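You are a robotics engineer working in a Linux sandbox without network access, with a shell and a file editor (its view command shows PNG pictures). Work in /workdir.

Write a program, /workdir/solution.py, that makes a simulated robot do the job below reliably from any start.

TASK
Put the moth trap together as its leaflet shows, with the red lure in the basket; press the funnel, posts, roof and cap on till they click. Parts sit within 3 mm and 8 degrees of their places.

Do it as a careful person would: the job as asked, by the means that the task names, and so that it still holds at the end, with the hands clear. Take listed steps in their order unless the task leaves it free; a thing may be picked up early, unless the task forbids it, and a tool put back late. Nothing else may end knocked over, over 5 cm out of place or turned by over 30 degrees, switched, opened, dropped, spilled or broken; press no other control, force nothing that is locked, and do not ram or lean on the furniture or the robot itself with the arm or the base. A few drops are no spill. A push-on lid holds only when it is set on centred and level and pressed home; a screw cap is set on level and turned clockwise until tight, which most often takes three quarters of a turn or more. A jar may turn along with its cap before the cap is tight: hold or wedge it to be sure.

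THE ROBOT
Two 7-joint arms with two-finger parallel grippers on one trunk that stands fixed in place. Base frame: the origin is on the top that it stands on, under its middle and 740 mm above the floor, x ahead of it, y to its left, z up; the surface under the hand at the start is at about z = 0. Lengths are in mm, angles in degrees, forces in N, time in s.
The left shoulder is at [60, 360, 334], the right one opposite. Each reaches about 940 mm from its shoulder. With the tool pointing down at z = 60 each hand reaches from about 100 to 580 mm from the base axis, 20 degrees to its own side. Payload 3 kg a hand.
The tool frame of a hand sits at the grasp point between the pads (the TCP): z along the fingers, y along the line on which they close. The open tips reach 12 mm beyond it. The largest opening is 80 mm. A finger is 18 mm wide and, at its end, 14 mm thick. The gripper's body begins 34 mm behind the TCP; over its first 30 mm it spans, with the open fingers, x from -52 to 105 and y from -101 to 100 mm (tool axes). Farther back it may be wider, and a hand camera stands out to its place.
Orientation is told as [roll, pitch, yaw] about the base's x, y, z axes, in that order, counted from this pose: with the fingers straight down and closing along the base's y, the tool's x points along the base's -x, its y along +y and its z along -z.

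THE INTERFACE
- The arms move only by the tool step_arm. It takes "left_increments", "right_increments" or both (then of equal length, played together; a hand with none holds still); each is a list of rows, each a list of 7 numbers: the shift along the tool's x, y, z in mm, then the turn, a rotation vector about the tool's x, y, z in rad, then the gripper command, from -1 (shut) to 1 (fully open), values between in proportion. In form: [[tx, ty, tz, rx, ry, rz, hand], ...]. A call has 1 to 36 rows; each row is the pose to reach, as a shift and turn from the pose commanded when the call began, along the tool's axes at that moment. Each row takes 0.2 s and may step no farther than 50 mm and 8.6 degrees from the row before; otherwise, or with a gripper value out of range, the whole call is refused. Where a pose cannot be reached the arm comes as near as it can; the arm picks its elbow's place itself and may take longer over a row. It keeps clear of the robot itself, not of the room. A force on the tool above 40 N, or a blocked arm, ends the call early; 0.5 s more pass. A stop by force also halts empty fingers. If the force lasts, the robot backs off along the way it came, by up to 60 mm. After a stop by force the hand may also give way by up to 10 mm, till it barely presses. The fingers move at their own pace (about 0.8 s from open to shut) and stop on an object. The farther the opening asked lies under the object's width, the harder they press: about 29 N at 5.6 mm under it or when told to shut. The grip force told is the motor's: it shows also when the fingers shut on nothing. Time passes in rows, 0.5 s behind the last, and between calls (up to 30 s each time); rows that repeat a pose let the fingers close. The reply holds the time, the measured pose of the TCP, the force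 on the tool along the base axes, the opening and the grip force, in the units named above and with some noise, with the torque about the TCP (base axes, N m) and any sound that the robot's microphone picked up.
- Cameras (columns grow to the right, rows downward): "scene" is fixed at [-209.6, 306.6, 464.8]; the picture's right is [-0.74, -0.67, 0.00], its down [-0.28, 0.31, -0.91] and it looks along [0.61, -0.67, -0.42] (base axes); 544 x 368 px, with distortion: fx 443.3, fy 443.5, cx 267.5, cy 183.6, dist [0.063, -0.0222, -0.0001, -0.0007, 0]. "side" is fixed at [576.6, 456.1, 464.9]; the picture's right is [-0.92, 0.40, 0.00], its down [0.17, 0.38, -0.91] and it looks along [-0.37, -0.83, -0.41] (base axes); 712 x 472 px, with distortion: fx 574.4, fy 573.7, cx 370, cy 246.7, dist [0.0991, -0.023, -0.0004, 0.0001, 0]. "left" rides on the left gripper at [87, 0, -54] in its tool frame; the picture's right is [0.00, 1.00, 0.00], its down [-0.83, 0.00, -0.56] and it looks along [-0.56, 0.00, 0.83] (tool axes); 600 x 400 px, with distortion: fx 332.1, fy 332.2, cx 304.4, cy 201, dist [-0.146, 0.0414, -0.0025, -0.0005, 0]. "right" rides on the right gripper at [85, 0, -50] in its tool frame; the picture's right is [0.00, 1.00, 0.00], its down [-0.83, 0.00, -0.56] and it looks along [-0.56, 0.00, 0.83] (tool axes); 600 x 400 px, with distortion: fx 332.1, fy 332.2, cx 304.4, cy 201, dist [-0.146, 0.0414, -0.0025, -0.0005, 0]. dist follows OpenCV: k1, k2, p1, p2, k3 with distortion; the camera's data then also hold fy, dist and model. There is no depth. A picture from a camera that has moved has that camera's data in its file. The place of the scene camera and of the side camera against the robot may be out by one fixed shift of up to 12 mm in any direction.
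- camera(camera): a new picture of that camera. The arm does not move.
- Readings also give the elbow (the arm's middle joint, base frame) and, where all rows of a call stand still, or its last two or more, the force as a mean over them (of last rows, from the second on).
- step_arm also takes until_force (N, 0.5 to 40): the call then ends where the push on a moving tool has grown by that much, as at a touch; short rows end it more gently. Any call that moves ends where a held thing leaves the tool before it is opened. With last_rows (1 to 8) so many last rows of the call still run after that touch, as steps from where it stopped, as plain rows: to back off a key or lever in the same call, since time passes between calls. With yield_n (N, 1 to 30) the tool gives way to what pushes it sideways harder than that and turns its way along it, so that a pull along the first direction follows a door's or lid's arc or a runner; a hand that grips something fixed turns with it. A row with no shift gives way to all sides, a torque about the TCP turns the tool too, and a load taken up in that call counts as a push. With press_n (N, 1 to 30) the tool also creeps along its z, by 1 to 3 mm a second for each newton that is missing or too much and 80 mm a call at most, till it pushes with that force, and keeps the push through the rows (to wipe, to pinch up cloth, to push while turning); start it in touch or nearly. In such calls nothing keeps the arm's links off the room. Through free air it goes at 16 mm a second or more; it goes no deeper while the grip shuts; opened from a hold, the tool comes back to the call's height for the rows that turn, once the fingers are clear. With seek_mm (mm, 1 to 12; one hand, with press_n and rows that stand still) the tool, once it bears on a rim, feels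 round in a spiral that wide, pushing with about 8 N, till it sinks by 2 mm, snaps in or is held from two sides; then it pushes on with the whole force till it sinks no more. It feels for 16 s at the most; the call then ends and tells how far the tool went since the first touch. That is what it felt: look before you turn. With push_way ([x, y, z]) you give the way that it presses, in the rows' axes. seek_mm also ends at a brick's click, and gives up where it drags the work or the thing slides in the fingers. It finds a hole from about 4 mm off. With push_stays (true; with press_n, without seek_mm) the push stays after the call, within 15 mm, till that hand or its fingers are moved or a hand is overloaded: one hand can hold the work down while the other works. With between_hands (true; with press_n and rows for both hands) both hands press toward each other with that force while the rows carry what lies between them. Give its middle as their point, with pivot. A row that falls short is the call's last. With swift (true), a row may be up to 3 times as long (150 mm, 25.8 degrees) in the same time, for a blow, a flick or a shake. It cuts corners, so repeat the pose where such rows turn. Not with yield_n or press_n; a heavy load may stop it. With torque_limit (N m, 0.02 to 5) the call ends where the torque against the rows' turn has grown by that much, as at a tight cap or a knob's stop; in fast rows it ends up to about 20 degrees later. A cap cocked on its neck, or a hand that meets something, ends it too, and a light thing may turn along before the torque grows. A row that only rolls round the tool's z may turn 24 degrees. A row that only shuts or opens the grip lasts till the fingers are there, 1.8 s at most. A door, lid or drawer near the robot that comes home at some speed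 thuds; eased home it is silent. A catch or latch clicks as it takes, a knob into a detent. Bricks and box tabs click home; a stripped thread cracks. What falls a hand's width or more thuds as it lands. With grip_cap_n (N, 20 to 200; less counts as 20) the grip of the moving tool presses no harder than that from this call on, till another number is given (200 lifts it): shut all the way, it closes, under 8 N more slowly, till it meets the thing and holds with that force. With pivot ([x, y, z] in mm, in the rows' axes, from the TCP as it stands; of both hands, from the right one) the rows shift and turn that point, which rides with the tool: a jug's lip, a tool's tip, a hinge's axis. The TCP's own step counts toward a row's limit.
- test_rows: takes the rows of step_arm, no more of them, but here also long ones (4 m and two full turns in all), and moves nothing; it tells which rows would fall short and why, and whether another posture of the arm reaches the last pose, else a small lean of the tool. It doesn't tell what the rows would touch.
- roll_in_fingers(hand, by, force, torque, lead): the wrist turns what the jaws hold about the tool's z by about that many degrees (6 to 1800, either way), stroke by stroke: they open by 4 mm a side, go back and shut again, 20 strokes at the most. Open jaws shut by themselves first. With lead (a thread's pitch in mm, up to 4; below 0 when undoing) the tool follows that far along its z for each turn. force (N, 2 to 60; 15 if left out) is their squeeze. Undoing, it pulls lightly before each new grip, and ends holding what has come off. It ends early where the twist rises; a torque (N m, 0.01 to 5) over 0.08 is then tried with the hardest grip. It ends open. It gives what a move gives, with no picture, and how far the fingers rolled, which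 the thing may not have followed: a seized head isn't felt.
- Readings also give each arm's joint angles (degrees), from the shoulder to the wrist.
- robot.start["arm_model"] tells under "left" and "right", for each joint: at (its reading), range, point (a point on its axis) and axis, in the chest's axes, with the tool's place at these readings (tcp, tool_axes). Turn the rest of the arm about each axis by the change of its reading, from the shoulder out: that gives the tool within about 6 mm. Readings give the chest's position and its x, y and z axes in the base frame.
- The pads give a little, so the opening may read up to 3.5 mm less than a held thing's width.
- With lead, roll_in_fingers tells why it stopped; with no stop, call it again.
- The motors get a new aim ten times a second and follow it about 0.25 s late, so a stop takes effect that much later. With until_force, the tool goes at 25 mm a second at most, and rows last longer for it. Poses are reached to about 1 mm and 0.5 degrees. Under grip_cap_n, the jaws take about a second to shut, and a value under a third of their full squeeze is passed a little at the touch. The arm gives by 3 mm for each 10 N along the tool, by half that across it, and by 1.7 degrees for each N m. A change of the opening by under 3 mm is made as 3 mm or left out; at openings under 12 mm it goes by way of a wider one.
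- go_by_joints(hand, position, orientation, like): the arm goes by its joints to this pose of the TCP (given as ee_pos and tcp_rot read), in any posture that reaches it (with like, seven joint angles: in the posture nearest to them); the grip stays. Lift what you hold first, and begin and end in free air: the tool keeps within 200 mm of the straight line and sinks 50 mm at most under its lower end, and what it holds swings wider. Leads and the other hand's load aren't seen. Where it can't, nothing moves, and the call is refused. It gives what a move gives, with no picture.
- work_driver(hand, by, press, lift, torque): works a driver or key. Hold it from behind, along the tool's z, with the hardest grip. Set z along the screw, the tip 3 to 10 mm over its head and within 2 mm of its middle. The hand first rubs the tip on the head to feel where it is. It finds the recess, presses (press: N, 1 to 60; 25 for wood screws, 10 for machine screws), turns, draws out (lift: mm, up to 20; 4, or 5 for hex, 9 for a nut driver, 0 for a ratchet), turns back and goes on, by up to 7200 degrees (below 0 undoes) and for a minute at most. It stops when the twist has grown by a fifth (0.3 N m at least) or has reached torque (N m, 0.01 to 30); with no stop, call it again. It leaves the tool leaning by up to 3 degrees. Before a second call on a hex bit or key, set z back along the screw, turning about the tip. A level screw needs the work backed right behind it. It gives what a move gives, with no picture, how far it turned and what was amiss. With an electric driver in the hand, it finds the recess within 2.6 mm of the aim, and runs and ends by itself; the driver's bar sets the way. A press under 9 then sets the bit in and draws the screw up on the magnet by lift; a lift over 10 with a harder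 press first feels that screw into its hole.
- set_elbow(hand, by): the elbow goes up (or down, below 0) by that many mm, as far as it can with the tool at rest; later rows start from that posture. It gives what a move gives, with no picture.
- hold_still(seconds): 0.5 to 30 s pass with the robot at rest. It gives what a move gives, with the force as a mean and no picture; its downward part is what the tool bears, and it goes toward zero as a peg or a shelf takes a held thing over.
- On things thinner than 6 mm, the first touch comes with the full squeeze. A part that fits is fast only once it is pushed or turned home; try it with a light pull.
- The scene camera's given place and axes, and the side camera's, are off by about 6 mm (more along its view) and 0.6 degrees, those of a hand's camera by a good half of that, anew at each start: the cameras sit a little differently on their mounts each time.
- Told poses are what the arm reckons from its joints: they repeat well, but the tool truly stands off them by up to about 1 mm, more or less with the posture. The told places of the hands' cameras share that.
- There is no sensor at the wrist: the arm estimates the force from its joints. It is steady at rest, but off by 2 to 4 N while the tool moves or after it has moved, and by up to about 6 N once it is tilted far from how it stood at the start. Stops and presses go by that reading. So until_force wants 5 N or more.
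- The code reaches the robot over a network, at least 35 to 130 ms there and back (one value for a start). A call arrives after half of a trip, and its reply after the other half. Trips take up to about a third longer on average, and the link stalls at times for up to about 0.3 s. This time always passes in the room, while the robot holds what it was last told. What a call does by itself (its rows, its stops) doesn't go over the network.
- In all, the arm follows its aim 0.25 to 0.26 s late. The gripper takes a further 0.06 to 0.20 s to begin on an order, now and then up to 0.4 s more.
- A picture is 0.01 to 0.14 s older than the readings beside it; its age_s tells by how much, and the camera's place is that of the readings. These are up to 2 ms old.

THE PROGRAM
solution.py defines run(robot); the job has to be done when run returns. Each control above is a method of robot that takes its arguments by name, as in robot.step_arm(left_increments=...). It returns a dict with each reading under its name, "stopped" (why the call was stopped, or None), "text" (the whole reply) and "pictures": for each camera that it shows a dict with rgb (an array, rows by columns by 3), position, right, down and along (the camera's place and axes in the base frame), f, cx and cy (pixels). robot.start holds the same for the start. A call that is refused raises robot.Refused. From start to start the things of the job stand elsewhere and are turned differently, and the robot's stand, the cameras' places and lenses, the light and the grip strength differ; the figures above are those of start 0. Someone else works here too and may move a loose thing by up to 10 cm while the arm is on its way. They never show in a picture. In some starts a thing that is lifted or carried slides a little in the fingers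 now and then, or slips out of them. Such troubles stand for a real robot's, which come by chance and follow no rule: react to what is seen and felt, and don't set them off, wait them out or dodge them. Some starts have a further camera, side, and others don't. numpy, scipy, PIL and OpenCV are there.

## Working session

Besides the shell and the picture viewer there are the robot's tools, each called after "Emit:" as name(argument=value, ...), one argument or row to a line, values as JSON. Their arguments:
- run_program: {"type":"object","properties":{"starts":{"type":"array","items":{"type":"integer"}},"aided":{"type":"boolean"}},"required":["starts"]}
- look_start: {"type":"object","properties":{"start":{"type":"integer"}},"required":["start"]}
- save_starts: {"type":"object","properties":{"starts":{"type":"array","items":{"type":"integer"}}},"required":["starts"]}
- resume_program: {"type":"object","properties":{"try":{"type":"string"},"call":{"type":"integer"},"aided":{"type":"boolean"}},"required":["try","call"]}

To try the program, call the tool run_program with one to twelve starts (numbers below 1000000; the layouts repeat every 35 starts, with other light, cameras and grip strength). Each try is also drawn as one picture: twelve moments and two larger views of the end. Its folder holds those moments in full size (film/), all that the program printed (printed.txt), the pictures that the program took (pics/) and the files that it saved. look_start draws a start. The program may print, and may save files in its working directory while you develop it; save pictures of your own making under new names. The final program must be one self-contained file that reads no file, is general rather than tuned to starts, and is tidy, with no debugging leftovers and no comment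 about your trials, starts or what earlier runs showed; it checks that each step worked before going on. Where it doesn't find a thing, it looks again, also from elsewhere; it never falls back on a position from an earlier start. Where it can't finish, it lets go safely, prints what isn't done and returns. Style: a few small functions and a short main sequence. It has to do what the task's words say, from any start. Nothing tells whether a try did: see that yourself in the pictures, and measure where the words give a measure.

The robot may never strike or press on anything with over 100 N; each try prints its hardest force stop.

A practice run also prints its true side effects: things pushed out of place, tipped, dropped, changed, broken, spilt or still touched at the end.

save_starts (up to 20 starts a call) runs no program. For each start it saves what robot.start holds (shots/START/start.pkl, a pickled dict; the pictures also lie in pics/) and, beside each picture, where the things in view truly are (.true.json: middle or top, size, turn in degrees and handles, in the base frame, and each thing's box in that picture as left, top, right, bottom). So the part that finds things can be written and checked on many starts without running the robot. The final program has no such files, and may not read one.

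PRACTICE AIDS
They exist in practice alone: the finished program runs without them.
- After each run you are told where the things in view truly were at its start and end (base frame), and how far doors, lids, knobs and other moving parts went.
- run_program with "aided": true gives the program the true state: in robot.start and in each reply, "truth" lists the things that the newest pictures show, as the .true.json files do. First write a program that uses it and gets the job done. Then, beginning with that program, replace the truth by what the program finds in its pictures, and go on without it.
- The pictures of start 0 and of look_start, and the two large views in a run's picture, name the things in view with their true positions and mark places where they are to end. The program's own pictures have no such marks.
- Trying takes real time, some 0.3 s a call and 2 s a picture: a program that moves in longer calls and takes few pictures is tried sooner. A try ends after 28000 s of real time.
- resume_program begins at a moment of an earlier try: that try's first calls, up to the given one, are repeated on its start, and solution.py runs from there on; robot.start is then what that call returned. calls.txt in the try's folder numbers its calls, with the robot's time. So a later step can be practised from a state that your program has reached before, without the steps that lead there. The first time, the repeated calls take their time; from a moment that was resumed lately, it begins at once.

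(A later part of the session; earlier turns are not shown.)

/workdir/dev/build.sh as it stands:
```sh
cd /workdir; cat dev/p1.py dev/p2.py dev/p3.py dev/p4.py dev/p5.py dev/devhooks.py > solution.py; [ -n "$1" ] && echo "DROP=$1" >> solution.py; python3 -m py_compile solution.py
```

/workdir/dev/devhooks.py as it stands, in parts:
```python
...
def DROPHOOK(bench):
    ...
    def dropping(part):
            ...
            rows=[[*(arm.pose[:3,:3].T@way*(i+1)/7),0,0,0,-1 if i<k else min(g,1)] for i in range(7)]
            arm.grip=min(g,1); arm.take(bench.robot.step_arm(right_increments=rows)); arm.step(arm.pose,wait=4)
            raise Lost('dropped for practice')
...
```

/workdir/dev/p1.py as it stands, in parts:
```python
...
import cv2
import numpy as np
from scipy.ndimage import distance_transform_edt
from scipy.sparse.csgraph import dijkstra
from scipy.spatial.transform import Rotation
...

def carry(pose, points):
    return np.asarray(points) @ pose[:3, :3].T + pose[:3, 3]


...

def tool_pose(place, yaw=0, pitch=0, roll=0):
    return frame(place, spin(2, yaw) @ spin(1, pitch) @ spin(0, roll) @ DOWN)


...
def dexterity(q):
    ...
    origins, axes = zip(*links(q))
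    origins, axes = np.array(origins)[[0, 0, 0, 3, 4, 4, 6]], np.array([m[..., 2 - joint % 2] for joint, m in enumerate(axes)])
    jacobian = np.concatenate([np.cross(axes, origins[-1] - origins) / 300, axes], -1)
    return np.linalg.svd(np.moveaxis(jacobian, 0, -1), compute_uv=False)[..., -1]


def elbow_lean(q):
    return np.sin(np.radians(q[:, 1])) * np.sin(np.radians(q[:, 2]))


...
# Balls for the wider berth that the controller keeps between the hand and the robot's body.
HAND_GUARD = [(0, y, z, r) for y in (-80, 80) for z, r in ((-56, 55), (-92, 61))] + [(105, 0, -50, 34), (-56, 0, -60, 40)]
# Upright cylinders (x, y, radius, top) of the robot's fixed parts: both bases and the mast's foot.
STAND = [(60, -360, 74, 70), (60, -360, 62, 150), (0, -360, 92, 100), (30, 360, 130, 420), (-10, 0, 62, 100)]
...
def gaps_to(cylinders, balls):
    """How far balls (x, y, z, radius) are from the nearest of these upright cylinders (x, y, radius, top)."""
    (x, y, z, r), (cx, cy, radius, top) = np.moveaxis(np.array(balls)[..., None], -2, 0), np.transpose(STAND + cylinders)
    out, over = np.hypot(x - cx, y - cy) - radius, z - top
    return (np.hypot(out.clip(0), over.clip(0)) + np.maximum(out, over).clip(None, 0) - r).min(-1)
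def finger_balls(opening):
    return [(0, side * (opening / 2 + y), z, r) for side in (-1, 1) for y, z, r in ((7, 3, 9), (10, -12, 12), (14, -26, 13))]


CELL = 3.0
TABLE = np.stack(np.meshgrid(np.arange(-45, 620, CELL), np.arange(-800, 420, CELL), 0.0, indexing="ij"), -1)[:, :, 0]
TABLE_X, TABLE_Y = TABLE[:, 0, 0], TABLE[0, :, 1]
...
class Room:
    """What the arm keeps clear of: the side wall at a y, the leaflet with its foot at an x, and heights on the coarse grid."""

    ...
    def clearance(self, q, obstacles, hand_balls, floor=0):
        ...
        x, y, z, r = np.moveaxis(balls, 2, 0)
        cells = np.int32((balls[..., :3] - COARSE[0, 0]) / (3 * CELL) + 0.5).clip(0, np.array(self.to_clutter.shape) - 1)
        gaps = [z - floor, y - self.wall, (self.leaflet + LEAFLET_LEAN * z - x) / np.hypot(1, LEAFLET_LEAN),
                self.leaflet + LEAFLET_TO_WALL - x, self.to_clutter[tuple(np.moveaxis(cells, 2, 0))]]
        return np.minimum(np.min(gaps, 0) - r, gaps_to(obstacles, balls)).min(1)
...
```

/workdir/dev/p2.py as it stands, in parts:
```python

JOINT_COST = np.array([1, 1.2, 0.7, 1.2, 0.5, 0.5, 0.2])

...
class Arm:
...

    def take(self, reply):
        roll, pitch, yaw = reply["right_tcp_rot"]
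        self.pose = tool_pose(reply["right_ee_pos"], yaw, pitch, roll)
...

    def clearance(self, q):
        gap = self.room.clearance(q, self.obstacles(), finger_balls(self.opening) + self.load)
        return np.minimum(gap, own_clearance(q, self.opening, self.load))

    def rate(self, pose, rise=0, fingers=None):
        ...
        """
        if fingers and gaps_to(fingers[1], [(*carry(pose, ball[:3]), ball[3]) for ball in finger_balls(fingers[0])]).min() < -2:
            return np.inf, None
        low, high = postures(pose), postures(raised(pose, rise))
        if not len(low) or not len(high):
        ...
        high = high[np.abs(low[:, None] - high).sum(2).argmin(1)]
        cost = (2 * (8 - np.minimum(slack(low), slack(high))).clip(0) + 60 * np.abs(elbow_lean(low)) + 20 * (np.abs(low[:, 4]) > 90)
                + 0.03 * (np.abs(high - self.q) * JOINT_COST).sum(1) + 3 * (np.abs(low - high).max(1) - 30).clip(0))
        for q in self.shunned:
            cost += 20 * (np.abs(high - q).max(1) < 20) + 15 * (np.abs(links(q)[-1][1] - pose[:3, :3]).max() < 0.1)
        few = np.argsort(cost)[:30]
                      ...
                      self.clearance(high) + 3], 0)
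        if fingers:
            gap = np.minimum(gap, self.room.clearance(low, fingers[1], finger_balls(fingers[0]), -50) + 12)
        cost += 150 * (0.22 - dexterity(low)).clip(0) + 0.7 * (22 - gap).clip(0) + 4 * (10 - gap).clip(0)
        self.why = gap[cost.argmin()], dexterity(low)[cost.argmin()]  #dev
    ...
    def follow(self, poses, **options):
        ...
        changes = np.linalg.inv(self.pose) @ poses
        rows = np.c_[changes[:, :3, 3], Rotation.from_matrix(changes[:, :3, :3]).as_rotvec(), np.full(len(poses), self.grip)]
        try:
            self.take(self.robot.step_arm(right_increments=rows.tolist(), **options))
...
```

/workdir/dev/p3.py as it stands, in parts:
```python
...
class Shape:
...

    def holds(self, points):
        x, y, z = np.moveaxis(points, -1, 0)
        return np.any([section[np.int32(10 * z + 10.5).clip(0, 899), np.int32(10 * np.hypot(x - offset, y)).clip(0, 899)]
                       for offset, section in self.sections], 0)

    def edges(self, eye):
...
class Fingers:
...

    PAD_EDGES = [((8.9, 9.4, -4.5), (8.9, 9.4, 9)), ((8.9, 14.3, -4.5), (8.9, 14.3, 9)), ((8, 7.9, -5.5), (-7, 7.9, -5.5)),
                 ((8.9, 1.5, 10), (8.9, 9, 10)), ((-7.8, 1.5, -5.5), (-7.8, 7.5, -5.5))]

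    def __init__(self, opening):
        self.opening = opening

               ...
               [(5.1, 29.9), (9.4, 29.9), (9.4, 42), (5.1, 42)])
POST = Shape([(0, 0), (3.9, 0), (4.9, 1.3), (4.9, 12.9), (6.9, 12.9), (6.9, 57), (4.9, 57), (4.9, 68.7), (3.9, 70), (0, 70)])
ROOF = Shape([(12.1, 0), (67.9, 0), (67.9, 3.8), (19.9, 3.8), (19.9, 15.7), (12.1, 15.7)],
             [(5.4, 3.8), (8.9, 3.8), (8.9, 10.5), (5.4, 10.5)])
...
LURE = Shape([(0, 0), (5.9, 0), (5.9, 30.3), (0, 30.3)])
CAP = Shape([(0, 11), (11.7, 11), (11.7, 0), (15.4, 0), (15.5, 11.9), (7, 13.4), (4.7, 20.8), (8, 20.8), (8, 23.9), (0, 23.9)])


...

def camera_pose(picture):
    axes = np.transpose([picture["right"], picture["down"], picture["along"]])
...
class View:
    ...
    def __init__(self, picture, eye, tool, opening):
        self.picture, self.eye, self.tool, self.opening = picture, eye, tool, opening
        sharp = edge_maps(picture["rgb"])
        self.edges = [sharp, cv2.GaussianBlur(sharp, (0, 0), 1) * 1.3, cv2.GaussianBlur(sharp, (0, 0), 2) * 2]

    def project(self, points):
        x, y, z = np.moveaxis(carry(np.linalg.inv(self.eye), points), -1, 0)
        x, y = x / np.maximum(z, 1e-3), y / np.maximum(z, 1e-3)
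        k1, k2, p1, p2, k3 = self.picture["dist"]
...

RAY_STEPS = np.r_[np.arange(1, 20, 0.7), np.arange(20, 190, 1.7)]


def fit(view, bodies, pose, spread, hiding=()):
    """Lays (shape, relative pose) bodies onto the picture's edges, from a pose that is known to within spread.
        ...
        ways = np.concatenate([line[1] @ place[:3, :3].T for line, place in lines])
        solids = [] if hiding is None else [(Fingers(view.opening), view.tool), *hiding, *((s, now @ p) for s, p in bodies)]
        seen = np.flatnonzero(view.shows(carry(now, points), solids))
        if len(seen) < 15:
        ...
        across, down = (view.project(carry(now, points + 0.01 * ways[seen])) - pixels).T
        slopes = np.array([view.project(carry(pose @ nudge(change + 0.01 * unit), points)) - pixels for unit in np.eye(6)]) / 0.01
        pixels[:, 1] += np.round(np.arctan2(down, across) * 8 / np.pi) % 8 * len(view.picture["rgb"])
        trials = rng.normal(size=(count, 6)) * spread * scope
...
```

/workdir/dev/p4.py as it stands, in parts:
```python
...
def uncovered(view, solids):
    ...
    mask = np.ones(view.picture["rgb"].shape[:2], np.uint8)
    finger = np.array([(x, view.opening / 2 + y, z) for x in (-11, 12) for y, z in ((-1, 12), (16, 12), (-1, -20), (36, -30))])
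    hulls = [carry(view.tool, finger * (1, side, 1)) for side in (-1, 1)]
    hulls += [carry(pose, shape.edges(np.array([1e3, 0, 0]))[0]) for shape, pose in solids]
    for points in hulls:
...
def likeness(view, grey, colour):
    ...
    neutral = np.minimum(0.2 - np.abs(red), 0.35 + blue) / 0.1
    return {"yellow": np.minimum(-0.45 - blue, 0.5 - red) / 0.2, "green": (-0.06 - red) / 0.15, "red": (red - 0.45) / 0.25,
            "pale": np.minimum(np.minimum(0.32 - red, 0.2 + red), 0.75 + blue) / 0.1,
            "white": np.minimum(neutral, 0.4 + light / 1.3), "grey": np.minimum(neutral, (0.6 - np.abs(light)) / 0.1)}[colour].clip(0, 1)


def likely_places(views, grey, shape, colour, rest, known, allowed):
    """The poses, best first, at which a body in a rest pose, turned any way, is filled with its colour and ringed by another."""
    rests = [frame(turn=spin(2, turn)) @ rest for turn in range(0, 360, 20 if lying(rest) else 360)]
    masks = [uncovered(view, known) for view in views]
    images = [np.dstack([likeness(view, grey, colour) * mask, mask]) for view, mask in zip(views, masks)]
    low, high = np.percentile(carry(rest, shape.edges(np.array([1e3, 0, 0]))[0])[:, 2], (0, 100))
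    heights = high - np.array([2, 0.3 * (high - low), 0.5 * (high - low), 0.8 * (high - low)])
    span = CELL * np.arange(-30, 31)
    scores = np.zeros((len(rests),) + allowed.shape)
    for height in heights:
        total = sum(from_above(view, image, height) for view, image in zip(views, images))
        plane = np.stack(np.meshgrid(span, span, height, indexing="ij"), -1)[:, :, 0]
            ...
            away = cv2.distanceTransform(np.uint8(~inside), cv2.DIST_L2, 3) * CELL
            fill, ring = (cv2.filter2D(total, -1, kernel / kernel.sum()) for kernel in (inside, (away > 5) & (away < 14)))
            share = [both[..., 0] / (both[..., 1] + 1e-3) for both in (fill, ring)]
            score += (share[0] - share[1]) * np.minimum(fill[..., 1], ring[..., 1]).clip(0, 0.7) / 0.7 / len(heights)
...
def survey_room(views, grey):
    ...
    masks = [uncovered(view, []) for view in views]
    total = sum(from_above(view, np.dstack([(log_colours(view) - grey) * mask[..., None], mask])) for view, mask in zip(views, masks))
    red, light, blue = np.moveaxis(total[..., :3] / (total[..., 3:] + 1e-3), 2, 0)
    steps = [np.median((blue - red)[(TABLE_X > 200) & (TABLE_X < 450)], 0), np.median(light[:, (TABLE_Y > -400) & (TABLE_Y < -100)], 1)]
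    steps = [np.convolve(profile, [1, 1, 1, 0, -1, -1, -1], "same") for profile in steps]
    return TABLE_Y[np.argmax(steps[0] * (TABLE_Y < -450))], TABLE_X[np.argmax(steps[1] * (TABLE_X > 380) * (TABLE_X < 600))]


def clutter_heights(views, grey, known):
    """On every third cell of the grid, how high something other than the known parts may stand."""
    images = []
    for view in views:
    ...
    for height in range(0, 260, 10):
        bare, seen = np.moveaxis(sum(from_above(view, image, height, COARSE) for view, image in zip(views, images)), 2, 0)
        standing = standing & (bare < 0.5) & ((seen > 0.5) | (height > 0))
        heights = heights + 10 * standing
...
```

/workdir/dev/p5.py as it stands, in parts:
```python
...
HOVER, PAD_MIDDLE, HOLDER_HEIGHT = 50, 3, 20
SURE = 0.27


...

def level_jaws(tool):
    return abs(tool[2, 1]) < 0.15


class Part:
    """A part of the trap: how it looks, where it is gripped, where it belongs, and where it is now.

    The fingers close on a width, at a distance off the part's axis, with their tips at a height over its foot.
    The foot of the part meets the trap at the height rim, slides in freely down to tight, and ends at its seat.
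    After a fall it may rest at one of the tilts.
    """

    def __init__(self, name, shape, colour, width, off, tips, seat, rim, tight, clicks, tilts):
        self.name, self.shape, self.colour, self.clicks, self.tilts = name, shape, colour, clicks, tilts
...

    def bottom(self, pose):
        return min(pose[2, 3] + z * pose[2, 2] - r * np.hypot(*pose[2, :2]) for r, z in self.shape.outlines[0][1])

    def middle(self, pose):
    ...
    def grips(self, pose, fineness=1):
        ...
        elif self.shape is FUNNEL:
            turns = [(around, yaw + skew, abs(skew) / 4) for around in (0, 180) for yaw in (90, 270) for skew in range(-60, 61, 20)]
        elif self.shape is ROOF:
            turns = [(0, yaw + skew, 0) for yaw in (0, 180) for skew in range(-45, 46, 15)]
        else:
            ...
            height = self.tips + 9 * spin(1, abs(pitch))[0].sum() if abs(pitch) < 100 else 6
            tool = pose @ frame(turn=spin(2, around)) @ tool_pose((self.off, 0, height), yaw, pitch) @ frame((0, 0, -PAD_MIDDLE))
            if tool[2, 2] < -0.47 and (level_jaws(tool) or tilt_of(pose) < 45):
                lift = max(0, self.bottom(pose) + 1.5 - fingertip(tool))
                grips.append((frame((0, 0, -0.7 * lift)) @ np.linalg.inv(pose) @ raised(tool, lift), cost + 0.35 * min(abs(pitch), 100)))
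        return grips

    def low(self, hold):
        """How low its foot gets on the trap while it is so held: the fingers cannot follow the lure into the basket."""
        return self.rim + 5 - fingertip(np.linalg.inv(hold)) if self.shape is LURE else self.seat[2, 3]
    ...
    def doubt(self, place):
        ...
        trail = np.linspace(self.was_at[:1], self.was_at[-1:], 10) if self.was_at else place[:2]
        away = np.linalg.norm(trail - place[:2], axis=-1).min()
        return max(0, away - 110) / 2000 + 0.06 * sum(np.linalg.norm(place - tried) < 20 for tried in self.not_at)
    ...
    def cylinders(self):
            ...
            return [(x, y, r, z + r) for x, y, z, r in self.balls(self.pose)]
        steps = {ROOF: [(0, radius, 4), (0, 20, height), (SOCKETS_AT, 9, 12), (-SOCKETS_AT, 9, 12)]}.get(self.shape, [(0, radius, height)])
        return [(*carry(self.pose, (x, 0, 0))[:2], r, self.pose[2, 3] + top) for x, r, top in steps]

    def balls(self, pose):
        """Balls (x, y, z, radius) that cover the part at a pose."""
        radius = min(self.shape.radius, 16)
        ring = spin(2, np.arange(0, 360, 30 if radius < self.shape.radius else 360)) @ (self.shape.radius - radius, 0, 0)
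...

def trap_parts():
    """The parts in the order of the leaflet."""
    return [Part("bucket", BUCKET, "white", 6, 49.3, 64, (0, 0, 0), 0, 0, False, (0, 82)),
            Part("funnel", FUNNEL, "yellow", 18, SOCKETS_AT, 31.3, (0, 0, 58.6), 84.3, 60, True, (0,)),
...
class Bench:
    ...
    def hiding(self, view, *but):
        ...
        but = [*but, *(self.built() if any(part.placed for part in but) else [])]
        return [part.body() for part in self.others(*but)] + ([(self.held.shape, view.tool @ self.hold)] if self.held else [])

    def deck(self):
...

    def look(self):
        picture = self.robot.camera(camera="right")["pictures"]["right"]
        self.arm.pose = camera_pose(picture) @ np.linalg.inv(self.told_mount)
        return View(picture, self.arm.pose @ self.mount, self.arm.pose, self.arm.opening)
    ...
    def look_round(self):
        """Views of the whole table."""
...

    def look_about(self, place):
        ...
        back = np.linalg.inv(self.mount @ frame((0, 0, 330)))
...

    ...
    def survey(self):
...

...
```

```bash
cd /workdir && mkdir -p dev/bak22 && cp dev/p[1-5].py dev/bak22/ && cd dev && sed -i 's/np\.linalg\.inv(/inv(/g; s/np\.linalg\.norm(/norm(/g; s/np\.linalg\.svd(/svd(/g' p1.py p2.py p3.py p4.py p5.py && python3 - <<'EOF'
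from sub import *
sub('p1','import numpy as np\n','import numpy as np\nfrom numpy.linalg import inv, norm, svd\n')
# p1
sub('p1','''    origins, axes = np.array(origins)[[0, 0, 0, 3, 4, 4, 6]], np.array([m[..., 2 - joint % 2] for joint, m in enumerate(axes)])
''','''    origins = np.array(origins)[[0, 0, 0, 3, 4, 4, 6]]
    axes = np.array([m[..., 2 - joint % 2] for joint, m in enumerate(axes)])
''')
sub('p1','''HAND_GUARD = [(0, y, z, r) for y in (-80, 80) for z, r in ((-56, 55), (-92, 61))] + [(105, 0, -50, 34), (-56, 0, -60, 40)]
''','''HAND_GUARD = [(0, -80, -56, 55), (0, 80, -56, 55), (0, -80, -92, 61), (0, 80, -92, 61),
              (105, 0, -50, 34), (-56, 0, -60, 40)]
''')
sub('p1','''    (x, y, z, r), (cx, cy, radius, top) = np.moveaxis(np.array(balls)[..., None], -2, 0), np.transpose(STAND + cylinders)
''','''    x, y, z, r = np.moveaxis(np.array(balls)[..., None], -2, 0)
    cx, cy, radius, top = np.transpose(STAND + cylinders)
''')
sub('p1','''    return [(0, side * (opening / 2 + y), z, r) for side in (-1, 1) for y, z, r in ((7, 3, 9), (10, -12, 12), (14, -26, 13))]
''','''    return [(0, side * (opening / 2 + y), z, r)
            for side in (-1, 1) for y, z, r in ((7, 3, 9), (10, -12, 12), (14, -26, 13))]
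''')
sub('p1','''"""What the arm keeps clear of: the side wall at a y, the leaflet with its foot at an x, and heights on the coarse grid."""''','''"""The side wall at a y, the leaflet with its foot at an x, and the heights of other things on the coarse grid."""''')
sub('p1','''        cells = np.int32((balls[..., :3] - COARSE[0, 0]) / (3 * CELL) + 0.5).clip(0, np.array(self.to_clutter.shape) - 1)
''','''        cells = np.int32((balls[..., :3] - COARSE[0, 0]) / (3 * CELL) + 0.5)
        cells = cells.clip(0, np.array(self.to_clutter.shape) - 1)
''')
sub('p1','''CELL = 3.0
''','''# A fine and a coarse grid of points on the table.
CELL = 3.0
''')
sub('p1','''def carry(pose, points):
''','''def carry(pose, points):
    """Points that are given in the frame of a pose, in the frame that the pose is given in."""
''')
sub('p1','''def tool_pose(place, yaw=0, pitch=0, roll=0):
''','''def tool_pose(place, yaw=0, pitch=0, roll=0):
    """The pose of the tool for angles that count from pointing straight down."""
''')
sub('p1','''def elbow_lean(q):
''','''def elbow_lean(q):
    """The sine of the angle by which the upper arm leans to the side."""
''')
# p2
sub('p2','''JOINT_COST = np.array(''','''JOINT_COST = np.array(''')
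sub('p2','''        if fingers and gaps_to(fingers[1], [(*carry(pose, ball[:3]), ball[3]) for ball in finger_balls(fingers[0])]).min() < -2:
            return np.inf, None
''','''        balls, obstacles = (finger_balls(fingers[0]), fingers[1]) if fingers else ([], [])
        if balls and gaps_to(obstacles, [(*carry(pose, ball[:3]), ball[3]) for ball in balls]).min() < -2:
            return np.inf, None
''')
sub('p2','''        if fingers:
            gap = np.minimum(gap, self.room.clearance(low, fingers[1], finger_balls(fingers[0]), -50) + 12)
''','''        if balls:
            gap = np.minimum(gap, self.room.clearance(low, obstacles, balls, -50) + 12)
''')
between('p2','        cost = (2 * (8 - np.minimum(slack(low)','        for q in self.shunned:','''        cost = (2 * (8 - np.minimum(slack(low), slack(high))).clip(0) + 60 * np.abs(elbow_lean(low))
                + 20 * (np.abs(low[:, 4]) > 90) + 3 * (np.abs(low - high).max(1) - 30).clip(0)
                + 0.03 * (np.abs(high - self.q) * JOINT_COST).sum(1))
''')
sub('p2','''            if max(norm(a[0] - b[0]) for a, b in zip(links(q), links(self.q))) > 50 or abs(q[4] - self.q[4]) > 60:
''','''            if max(norm(a[0] - b[0]) for a, b in zip(links(q), links(self.q))) > 50 or abs(q[4] - self.q[4]) > 60:
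''')
sub('p2','''        rows = np.c_[changes[:, :3, 3], Rotation.from_matrix(changes[:, :3, :3]).as_rotvec(), np.full(len(poses), self.grip)]
''','''        turns = Rotation.from_matrix(changes[:, :3, :3]).as_rotvec()
        rows = np.c_[changes[:, :3, 3], turns, np.full(len(poses), self.grip)]
''')
sub('p2','''    def take(self, reply):
''','''    def read(self, reply):
        """Takes in the readings of a reply, and notices when the load has gone."""
''')
s=open('p2.py').read().replace('self.take(','self.read('); open('p2.py','w').write(s)
s=open('devhooks.py').read().replace('arm.take(','arm.read('); open('devhooks.py','w').write(s)
sub('p2','''    def clearance(self, q):
''','''    def clearance(self, q):
        """The smallest gap that the arm and its load leave at each of these sets of joint angles."""
''')
# p3
sub('p3','''        return np.any([section[np.int32(10 * z + 10.5).clip(0, 899), np.int32(10 * np.hypot(x - offset, y)).clip(0, 899)]
                       for offset, section in self.sections], 0)
''','''        row = np.int32(10 * z + 10.5).clip(0, 899)
        return np.any([section[row, np.int32(10 * np.hypot(x - offset, y)).clip(0, 899)]
                       for offset, section in self.sections], 0)
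''')
sub('p3','''    def holds(self, points):
        x, y, z = np.moveaxis(points, -1, 0)
        row''','''    def holds(self, points):
        """Which points lie inside the body."""
        x, y, z = np.moveaxis(points, -1, 0)
        row''')
between('p3','    PAD_EDGES = [','    def __init__(self, opening)','''    PAD_EDGES = [((8.9, 9.4, -4.5), (8.9, 9.4, 9)), ((8.9, 14.3, -4.5), (8.9, 14.3, 9)),
                 ((8, 7.9, -5.5), (-7, 7.9, -5.5)), ((8.9, 1.5, 10), (8.9, 9, 10)),
                 ((-7.8, 1.5, -5.5), (-7.8, 7.5, -5.5))]

''')
sub('p3','(4.9, 68.7), (3.9, 70), (0, 70)])','(4.9, 68.7),\n              (3.9, 70), (0, 70)])')
sub('p3','(8, 20.8), (8, 23.9), (0, 23.9)])','(8, 20.8),\n             (8, 23.9), (0, 23.9)])')
sub('p3','''    def project(self, points):
''','''    def project(self, points):
        """The pixels at which points appear."""
''')
sub('p3','''        solids = [] if hiding is None else [(Fingers(view.opening), view.tool), *hiding, *((s, now @ p) for s, p in bodies)]
''','''        solids = [] if hiding is None else [view.fingers, *hiding, *((shape, now @ place) for shape, place in bodies)]
''')
sub('p3','''        self.picture, self.eye, self.tool, self.opening = picture, eye, tool, opening
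''','''        self.picture, self.eye, self.tool, self.opening = picture, eye, tool, opening
        self.fingers = (Fingers(opening), tool)
''')
sub('p3','''        slopes = np.array([view.project(carry(pose @ nudge(change + 0.01 * unit), points)) - pixels for unit in np.eye(6)]) / 0.01
''','''        moved = np.array([view.project(carry(pose @ nudge(change + 0.01 * unit), points)) for unit in np.eye(6)])
        slopes = (moved - pixels) / 0.01
''')
sub('p3','''RAY_STEPS = np.r_[np.arange(1, 20, 0.7), np.arange(20, 190, 1.7)]


''','')
sub('p3','''def camera_pose(picture):''','''RAY_STEPS = np.r_[np.arange(1, 20, 0.7), np.arange(20, 190, 1.7)]


def camera_pose(picture):''')
# p4
sub('p4','''    finger = np.array([(x, view.opening / 2 + y, z) for x in (-11, 12) for y, z in ((-1, 12), (16, 12), (-1, -20), (36, -30))])
''','''    finger = np.array([(x, view.opening / 2 + y, z)
                       for x in (-11, 12) for y, z in ((-1, 12), (16, 12), (-1, -20), (36, -30))])
''')
between('p4','    return {"yellow": np.minimum','\n\ndef likely_places','''    return {"yellow": np.minimum(-0.45 - blue, 0.5 - red) / 0.2,
            "green": (-0.06 - red) / 0.15,
            "red": (red - 0.45) / 0.25,
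            "pale": np.minimum(np.minimum(0.32 - red, 0.2 + red), 0.75 + blue) / 0.1,
            "white": np.minimum(neutral, 0.4 + light / 1.3),
            "grey": np.minimum(neutral, (0.6 - np.abs(light)) / 0.1)}[colour].clip(0, 1)


def colour_share(view, grey, shape, colour, pose, hiding):
    """How much of a body at this pose has its colour in the view, where seven tenths count as all."""
    points = np.random.default_rng(0).uniform((-1, -1, 0), 1, (3000, 3)) * (shape.radius, shape.radius, shape.height)
    points = carry(pose, points[shape.holds(points)][:150])
    pixels = np.int32(view.project(points[view.shows(points, [view.fingers, *hiding])]))
    image = likeness(view, grey, "pale" if colour == "white" else colour)
    return min(1, image[pixels[:, 1], pixels[:, 0]].sum() / (0.7 * len(pixels) + 1))
''')
between('p5','def colour_share(','def run(robot)','')
sub('p4','''"""The poses, best first, at which a body in a rest pose, turned any way, is filled with its colour and ringed by another."""''','''"""The poses, best first, at which a resting body is filled with its colour and ringed by another."""''')
sub('p4','''            fill, ring = (cv2.filter2D(total, -1, kernel / kernel.sum()) for kernel in (inside, (away > 5) & (away < 14)))
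''','''            around = (away > 5) & (away < 14)
            fill, ring = (cv2.filter2D(total, -1, kernel / kernel.sum()) for kernel in (inside, around))
''')
between('p4','    total = sum(from_above(view, np.dstack([(log_colours','\n\ndef clutter_heights','''    total = sum(from_above(view, np.dstack([(log_colours(view) - grey) * mask[..., None], mask]))
                for view, mask in zip(views, masks))
    red, light, blue = np.moveaxis(total[..., :3] / (total[..., 3:] + 1e-3), 2, 0)
    across = np.median((blue - red)[(TABLE_X > 200) & (TABLE_X < 450)], 0)
    ahead = np.median(light[:, (TABLE_Y > -400) & (TABLE_Y < -100)], 1)
    across, ahead = (np.convolve(profile, [1, 1, 1, 0, -1, -1, -1], "same") for profile in (across, ahead))
    return TABLE_Y[np.argmax(across * (TABLE_Y < -450))], TABLE_X[np.argmax(ahead * (TABLE_X > 380) * (TABLE_X < 600))]
''')
sub('p4','''        bare, seen = np.moveaxis(sum(from_above(view, image, height, COARSE) for view, image in zip(views, images)), 2, 0)
''','''        total = sum(from_above(view, image, height, COARSE) for view, image in zip(views, images))
        bare, seen = np.moveaxis(total, 2, 0)
''')
EOF
cd ..; for p in p1 p2 p3 p4; do awk -v f=$p 'length($0)>120 && $0 !~ /#dev$/ {print f":"NR": "$0}' dev/$p.py; done; grep -n "norm\b\|inv\b" dev/p[1-5].py | grep -v "norm(\|inv(" 
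```

```text
dev/p1.py:9:from numpy.linalg import inv, norm, svd
```

```bash
cd /workdir/dev && python3 - <<'EOF'
from sub import *
P='p5'
sub(P,'''SURE = 0.27
''','''# The agreement between a shape and a picture from which on the shape counts as seen.
SURE = 0.27
''')
sub(P,'''def level_jaws(tool):
    return abs(tool[2, 1]) < 0.15
''','''def level_jaws(tool):
    return abs(tool[2, 1]) < 0.15


def steep(tool):
    """Whether the fingers point down steeply enough for the hand to work over a table."""
    return tool[2, 2] < -0.47


def best_fit(results):
    """Of (pose, quality, ...) results, the one with the highest quality."""
    return max(results, key=lambda result: result[1])
''')
sub(P,'''            turns = [(around, yaw + skew, abs(skew) / 4) for around in (0, 180) for yaw in (90, 270) for skew in range(-60, 61, 20)]
''','''            turns = [(around, yaw + skew, abs(skew) / 4)
                     for around in (0, 180) for yaw in (90, 270) for skew in range(-60, 61, 20)]
''')
between(P,'            tool = pose @ frame(turn=spin(2, around)) @ tool_pose','        return grips\n','''            pads = pose @ frame(turn=spin(2, around)) @ tool_pose((self.off, 0, height), yaw, pitch)
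            tool = pads @ frame((0, 0, -PAD_MIDDLE))
            if steep(tool) and (level_jaws(tool) or tilt_of(pose) < 45):
                lift = max(0, self.bottom(pose) + 1.5 - fingertip(tool))
                grip = frame((0, 0, -0.7 * lift)) @ inv(pose) @ raised(tool, lift)
                grips.append((grip, cost + 0.35 * min(abs(pitch), 100)))
''')
sub(P,'''"""How low its foot gets on the trap while it is so held: the fingers cannot follow the lure into the basket."""''','''"""How low its foot gets on the trap while it is held: the fingers cannot follow the lure into the basket."""''')
between(P,'        steps = {ROOF: [(0, radius, 4)','        return [(*carry(self.pose, (x, 0, 0))','''        steps = [(0, radius, height)]
        if self.shape is ROOF:
            steps = [(0, radius, 4), (0, 20, height), (SOCKETS_AT, 9, 12), (-SOCKETS_AT, 9, 12)]
''')
between(P,'        radius = min(self.shape.radius, 16)','\n\ndef trap_parts','''        radius, off = min(self.shape.radius, 16), max(self.shape.radius - 16, 0)
        ring = spin(2, np.arange(0, 360, 30 if off else 360)) @ (off, 0, 0)
        heights = np.arange(min(radius, 8), self.shape.height, 1.6 * radius)
        return [(*carry(pose, spot + (0, 0, z)), radius) for spot in ring for z in heights]
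''')
sub(P,'''    def bottom(self, pose):
''','''    def bottom(self, pose):
        """The height of its lowest point at a pose."""
''')
sub(P,'''        return [part.body() for part in self.others(*but)] + ([(self.held.shape, view.tool @ self.hold)] if self.held else [])
''','''        held = [(self.held.shape, view.tool @ self.hold)] if self.held else []
        return [part.body() for part in self.others(*but)] + held
''')
sub(P,'''    def look(self):
''','''    def look(self):
        """A new view of the hand camera."""
''')
sub(P,'''        return self.look_from([[tool_pose(*outlook)] for outlook in OUTLOOKS[::-1 if self.arm.pose[1, 3] > -150 else 1]])
''','''        outlooks = OUTLOOKS[::-1] if self.arm.pose[1, 3] > -150 else OUTLOOKS
        return self.look_from([[tool_pose(*outlook)] for outlook in outlooks])
''')
between(P,'        return self.look_from([[frame((*place, 0)','\n    def calibrate','''        aims = [frame((*place, 0), spin(2, side) @ spin(1, 148)) for side in range(0, 360, 60)]
        return self.look_from([[aim @ frame(turn=spin(2, roll)) @ back for roll in range(0, 360, 30)] for aim in aims])
''')
between(P,'        fits = [fit(view, [(Fingers','        if not len(errors)','''        spread = (4, 4, 4, 0.15, 0.15, 0.15)
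        fits = [fit(view, [(Fingers(view.opening), np.eye(4))], view.tool, spread, None) for view in views]
        errors = np.array([inv(pose) @ view.tool for view, (pose, quality) in zip(views, fits) if quality > 0.55])
''')
between(P,'        self.mount = frame(np.median(errors','        LOG("calibration"','''        turn = Rotation.from_matrix(errors[:, :3, :3]).mean().as_matrix()
        self.mount = frame(np.median(errors[:, :3, 3], 0), turn) @ self.told_mount
''')
between(P,'        to_holder = np.min(','        heights = np.where','''        posts = [part.pose[:2, 3] for part in self.others() if part.shape is POST]
        to_holder = np.min([np.hypot(x - px, y - py) for px, py in posts] or np.inf, 0)
''')
between(P,'        found, quality = fit(view, [(part.shape, body)], middle','        return found @ body','''        spreads = (spread, spread, 0.6 + tilt / 3, tilt, tilt, turn)
        found, quality = fit(view, [(part.shape, body)], middle, spreads, hiding)
''')
sub(P,'''        return max((self.match(view, part, turned, spread, 6 if len(turns) > 1 else 0.1) for turned in poses), key=lambda result: result[1])
''','''        return best_fit(self.match(view, part, turned, spread, 6 if len(turns) > 1 else 0.1) for turned in poses)
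''')
sub(P,'''"""The poses, over the origin, in which a part may be found, each with the cells of the table where it may."""''','''"""The poses, over the origin, in which a part may be found, each with the cells of the table where it may."""''')
sub(P,'''                rests += [(raised(part.rest(tilt), height), np.hypot(x - self.trap[0, 3], y - self.trap[1, 3]) < radius) for tilt in part.tilts]
''','''                on_trap = np.hypot(x - self.trap[0, 3], y - self.trap[1, 3]) < radius
                rests += [(raised(part.rest(tilt), height), on_trap) for tilt in part.tilts]
''')
between(P,'    def spot(self, part, views, sure):','        quality, pose, view = max(found','''    def verify(self, part, guess, views, known):
        """How well the views that show a place best bear out a guessed pose, the pose that they show, and the view."""
        middle = part.middle(guess)
        near = [view for view in views if view.shows(middle[None], [view.fingers, *known])[0]]
        near.sort(key=lambda view: norm(view.project(middle) - (300, 170)))
        results = [(*self.match(view, part, guess, 4, 10), view) for view in near[:3]]
        if not results:
            return 0, guess, None
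        qualities = sorted(result[1] for result in results)[-2:]
        pose, _, view = best_fit(results)
        return np.mean(qualities) - part.doubt(middle) - 0.04 * (len(results) < 2), slid(guess, pose), view

    def spot(self, part, views, sure):
        """Where these views show a part at least so surely, or None."""
        known, found = self.hiding(views[-1], part), []
        for rest, cells in self.rests(part):
            floor = part.bottom(rest)
            beside = [(shape, pose) for shape, pose in known if floor < 50 or pose[2, 3] + shape.height > floor + 30]
            guesses = likely_places(views, self.grey, part.shape, part.colour, rest, beside, cells)
            found += [self.verify(part, guess, views, known) for guess in guesses]
''')
sub(P,'''        for place in [None, *part.was_at[:1], *part.was_at[1:][-1:], (330, -180) if self.trap is None else self.trap[:2, 3]]:
''','''        centre = (330, -180) if self.trap is None else self.trap[:2, 3]
        for place in [None, *part.was_at[:1], *part.was_at[1:][-1:], centre]:
''')
sub(P,'''        guesses = [place @ rest for rest, cells in self.rests(part) if cells[cell] and abs(part.bottom(rest) - part.bottom(part.pose)) < 20]
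''','''        guesses = [place @ rest for rest, cells in self.rests(part)
                   if cells[cell] and abs(part.bottom(rest) - part.bottom(part.pose)) < 20]
''')
sub(P,'''    def set_trap(self, pose):
''','''    def set_trap(self, pose):
        """Notes that the trap, with all that is built, stands under this pose."""
''')
sub(P,'''"""Measures how the part sits in the fingers. It may have slid, turned, or both; too little of the lure shows for a turn."""''','''"""Measures how the part sits in the fingers, where it may have slid, turned, or both."""''')
between(P,'        mishaps = [((0.3, 0.3','        results = [(*fit(view, [(self.held.shape','''        mishaps = [((0.3, 0.3, 0.3, 0.2, 0.2, 0.3), 0), ((0.4, 0.4, 6, 0.4, 2, 0.6), 0.06)]
        if self.held.shape is not LURE:  # too little of the lure shows to tell a turn
            mishaps += [((0.4, 0.6, 0.6, 5, 2, 1), 0.06), ((0.6, 5, 6, 8, 2, 3), 0.2)]
''')
sub(P,'''    def carry(self, hold):
''','''    def set_hold(self, hold):
        """Notes the pose of the held part in the tool's frame."""
''')
s=open('p5.py').read().replace('self.carry(','self.set_hold('); open('p5.py','w').write(s)
between(P,'        trap = slid(self.trap, frame(self.trap[:3, 3], part.pose','        quality *= colour_share','''        if part.shape is FUNNEL:
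            trap, spread = slid(self.trap, frame(self.trap[:3, 3], part.pose[:3, :3])), (1.5, 1.5, 1.5, 1.5, 1.5, 3)
        else:
            trap, spread = self.see_trap(view, 3), (0.5, 0.5, 2.5, 1.5, 1.5, 0.5)
        trap, hiding = self.trap if trap is None else trap, self.hiding(view, part)
        if part.shape is LURE:
            pose, quality = trap @ part.seat, 1
        else:
            pose, quality = best_fit(fit(view, [(part.shape, np.eye(4))], part.over_seat(trap, foot), spread, hiding)
                                     for foot in np.arange(part.seat[2, 3], part.rim, 7))
''')
between(P,'        stops = [] if part.shape is POST else','            onward = self.arm.cheapest','''        standing = [site, self.trap @ frame((0, -46, height)), self.trap @ frame((0, 46, height))]
        stops = [] if part.shape is POST else [(pose, 50) for pose in standing]
        for turn in range(0, 360, 45):
            pose = site @ frame(turn=spin(2, turn)) @ part.rest(max(tilt for tilt in part.tilts if tilt < 160))
            grips = [(pose @ grip, cost + 100 * (not steep(grip)))
                     for grip, cost in part.grips(pose) if grip[2, 2] < -0.1]
''')
between(P,'        poses = [(stop @ frame(turn=spin(2, turn)), cost)','\n    def plan_turn','''        tools = [(stop @ frame(turn=spin(2, turn)) @ inv(hold), cost) for stop, cost in stops for turn in ALL_ROUND]
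        tools = [(tool, cost) for tool, cost in tools if level_jaws(tool) and tool[2, 2] < 0.15]
        cost, index, _ = self.arm.cheapest(tools, HOVER, (part.opening, self.obstacles(part)))
        return cost, None if index is None else tools[index][0] @ hold
''')
sub(P,'''        turns, low = [frame(turn=spin(2, turn)) for turn in ((0, 180) if part.shape is ROOF else ALL_ROUND)], part.low(hold)
''','''        turns = [frame(turn=spin(2, turn)) for turn in ((0, 180) if part.shape is ROOF else ALL_ROUND)]
        low = part.low(hold)
''')
between(P,'    def plan_grip(self, part, pose, stops, fineness=1):','        LOG("   plan"','''    def plan_onward(self, part, hold, stops):
        """What it costs to take a part so held to the trap or to a stopover, and that stopover if it is better."""
        direct = self.plan_turn(part, hold)[0] if steep(hold) else np.inf
        cost, stop = self.plan_stop(part, hold, [stop for stop in stops if stop[1] < direct])
        return (cost, stop) if cost < direct else (direct, None)

    def plan_grip(self, part, pose, stops, fineness):
        """The best way to take a part from a pose: its cost, the grip, the joint angles over it, and any stopover."""
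        fingers = (part.opening, self.obstacles(part))
        picks = [(*self.arm.rate(pose @ grip, HOVER, fingers), grip, extra)
                 for grip, extra in part.grips(pose, fineness)]
        best, onward = (np.inf, None, None, None), {}
        for cost, q, grip, extra in sorted(picks, key=lambda pick: pick[0] + pick[3]):
            if cost + extra + 3 >= best[0]:
                break
            kind = tuple(grip[:3, :3].round(2).flat if part.shape in (ROOF, FUNNEL) else grip[2].round(2))
            if kind not in onward:
                onward[kind] = self.plan_onward(part, inv(grip), stops)
            if cost + extra + onward[kind][0] < best[0]:
                best = (cost + extra + onward[kind][0], grip, q, onward[kind][1])
''')
between(P,'                results = [self.match(view, part, part.pose, 1.2, 1)] +','                pose = slid(part.pose, pose)','''                moved = [self.match_turned(view, part, part.pose, 4)] if height else []
                pose, quality = best_fit([self.match(view, part, part.pose, 1.2, 1), *moved])
''')
sub(P,'''                if norm((pose @ grip - planned)[:3, 3]) < leeway and (goal[:3, :3] * planned[:3, :3]).sum() > 2.9:
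''','''                if norm((pose @ grip - planned)[:3, 3]) < leeway and (goal[:3, :3] * planned[:3, :3]).sum() > 2.9:
''')
sub(P,'''"""Holds the fingers over a part's place on the trap; gives the tool's pose, in the part's frame, for pressing on it."""''','''"""Holds the fingers over a part on the trap; gives the tool's pose, in the part's frame, for pressing on it."""''')
sub(P,'''    def at_seat(self, part):
        return part.pose is not None and self.trap is not None and norm((part.pose - self.trap @ part.seat)[:2, 3]) < 10
''','''    def at_seat(self, part):
        """Whether a part has been left at its place on the trap, pressed home or not."""
        known = part.pose is not None and self.trap is not None
        return known and norm((part.pose - self.trap @ part.seat)[:2, 3]) < 10
''')
sub(P,'''"""Takes a part a step nearer to its seat: fetches it and puts it on, or presses it. Tells whether it is home."""''','''"""Fetches a part and puts it on the trap, or presses it there; tells whether it is home."""''')
sub(P,'''    def foot(self):
''','''    def foot(self):
        """The height of the held part's foot."""
''')
EOF
sed -i 's/b.plan_grip(bk,bk.pose,\[(site,0)\])/b.plan_grip(bk,bk.pose,[(site,0)],1)/' t12.py
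cd ..; for p in p5; do awk -v f=$p 'length($0)>120 && $0 !~ /#dev$/ {print f":"NR": "$0}' dev/$p.py; done; sh dev/build.sh; python3 dev/t12.py x "[2,25]"; sed -n '/def run/,$p' dev/p5.py
```

```text
 2 [ 307 -203] -> [ 387 -377] buc 9|fun   8 p0  |fir  24 p48 |sec  26 p60 |roo   9 p12 |FINE gap [3.]|bas  75 p52 |red  57 p12F|cap  21 p36  23s
25 [ 323 -263] -> [189  46] buc 8|fun  12 p12 |fir  16 p24 |sec  20 p36 |roo   4 p0  |bas  11 p12 |red  19 p36 |FINE gap [9.]|cap  46 p52  23s
def run(robot):
    bench = Bench(robot)
    WATCH(bench)  #dev
    left = list(bench.parts)
    try:
        park_left_arm(robot)
        bench.survey()
        while left:
            LOG("=====", left[0].name)  #dev
            bench.persist(bench.mount_part if bench.built() else bench.stand_bucket, left[0])
            left.pop(0)
        print("The trap is together.")
    except Trouble as why:
        print("Not done, as %s. Still to go on: %s." % (why, ", ".join(part.name for part in left)))
    try:
        bench.stand_back()
    except Trouble as why:
        print("Not clear of the work:", why)
```

```bash
cd /workdir; wc -l dev/p*.py dev/devhooks.py; cat dev/build.sh dev/final.sh
```

```text
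   222 dev/p1.py
   194 dev/p2.py
   174 dev/p3.py
   108 dev/p4.py
   727 dev/p5.py
   480 dev/p5_old.py
    54 dev/devhooks.py
  1959 total
cd /workdir; cat dev/p1.py dev/p2.py dev/p3.py dev/p4.py dev/p5.py dev/devhooks.py > solution.py; [ -n "$1" ] && echo "DROP=$1" >> solution.py; python3 -m py_compile solution.py
cd /workdir; cat dev/p1.py dev/p2.py dev/p3.py dev/p4.py dev/p5.py | grep -v "#dev$" > ${1:-solution.py}; python3 -m py_compile ${1:-solution.py}
```

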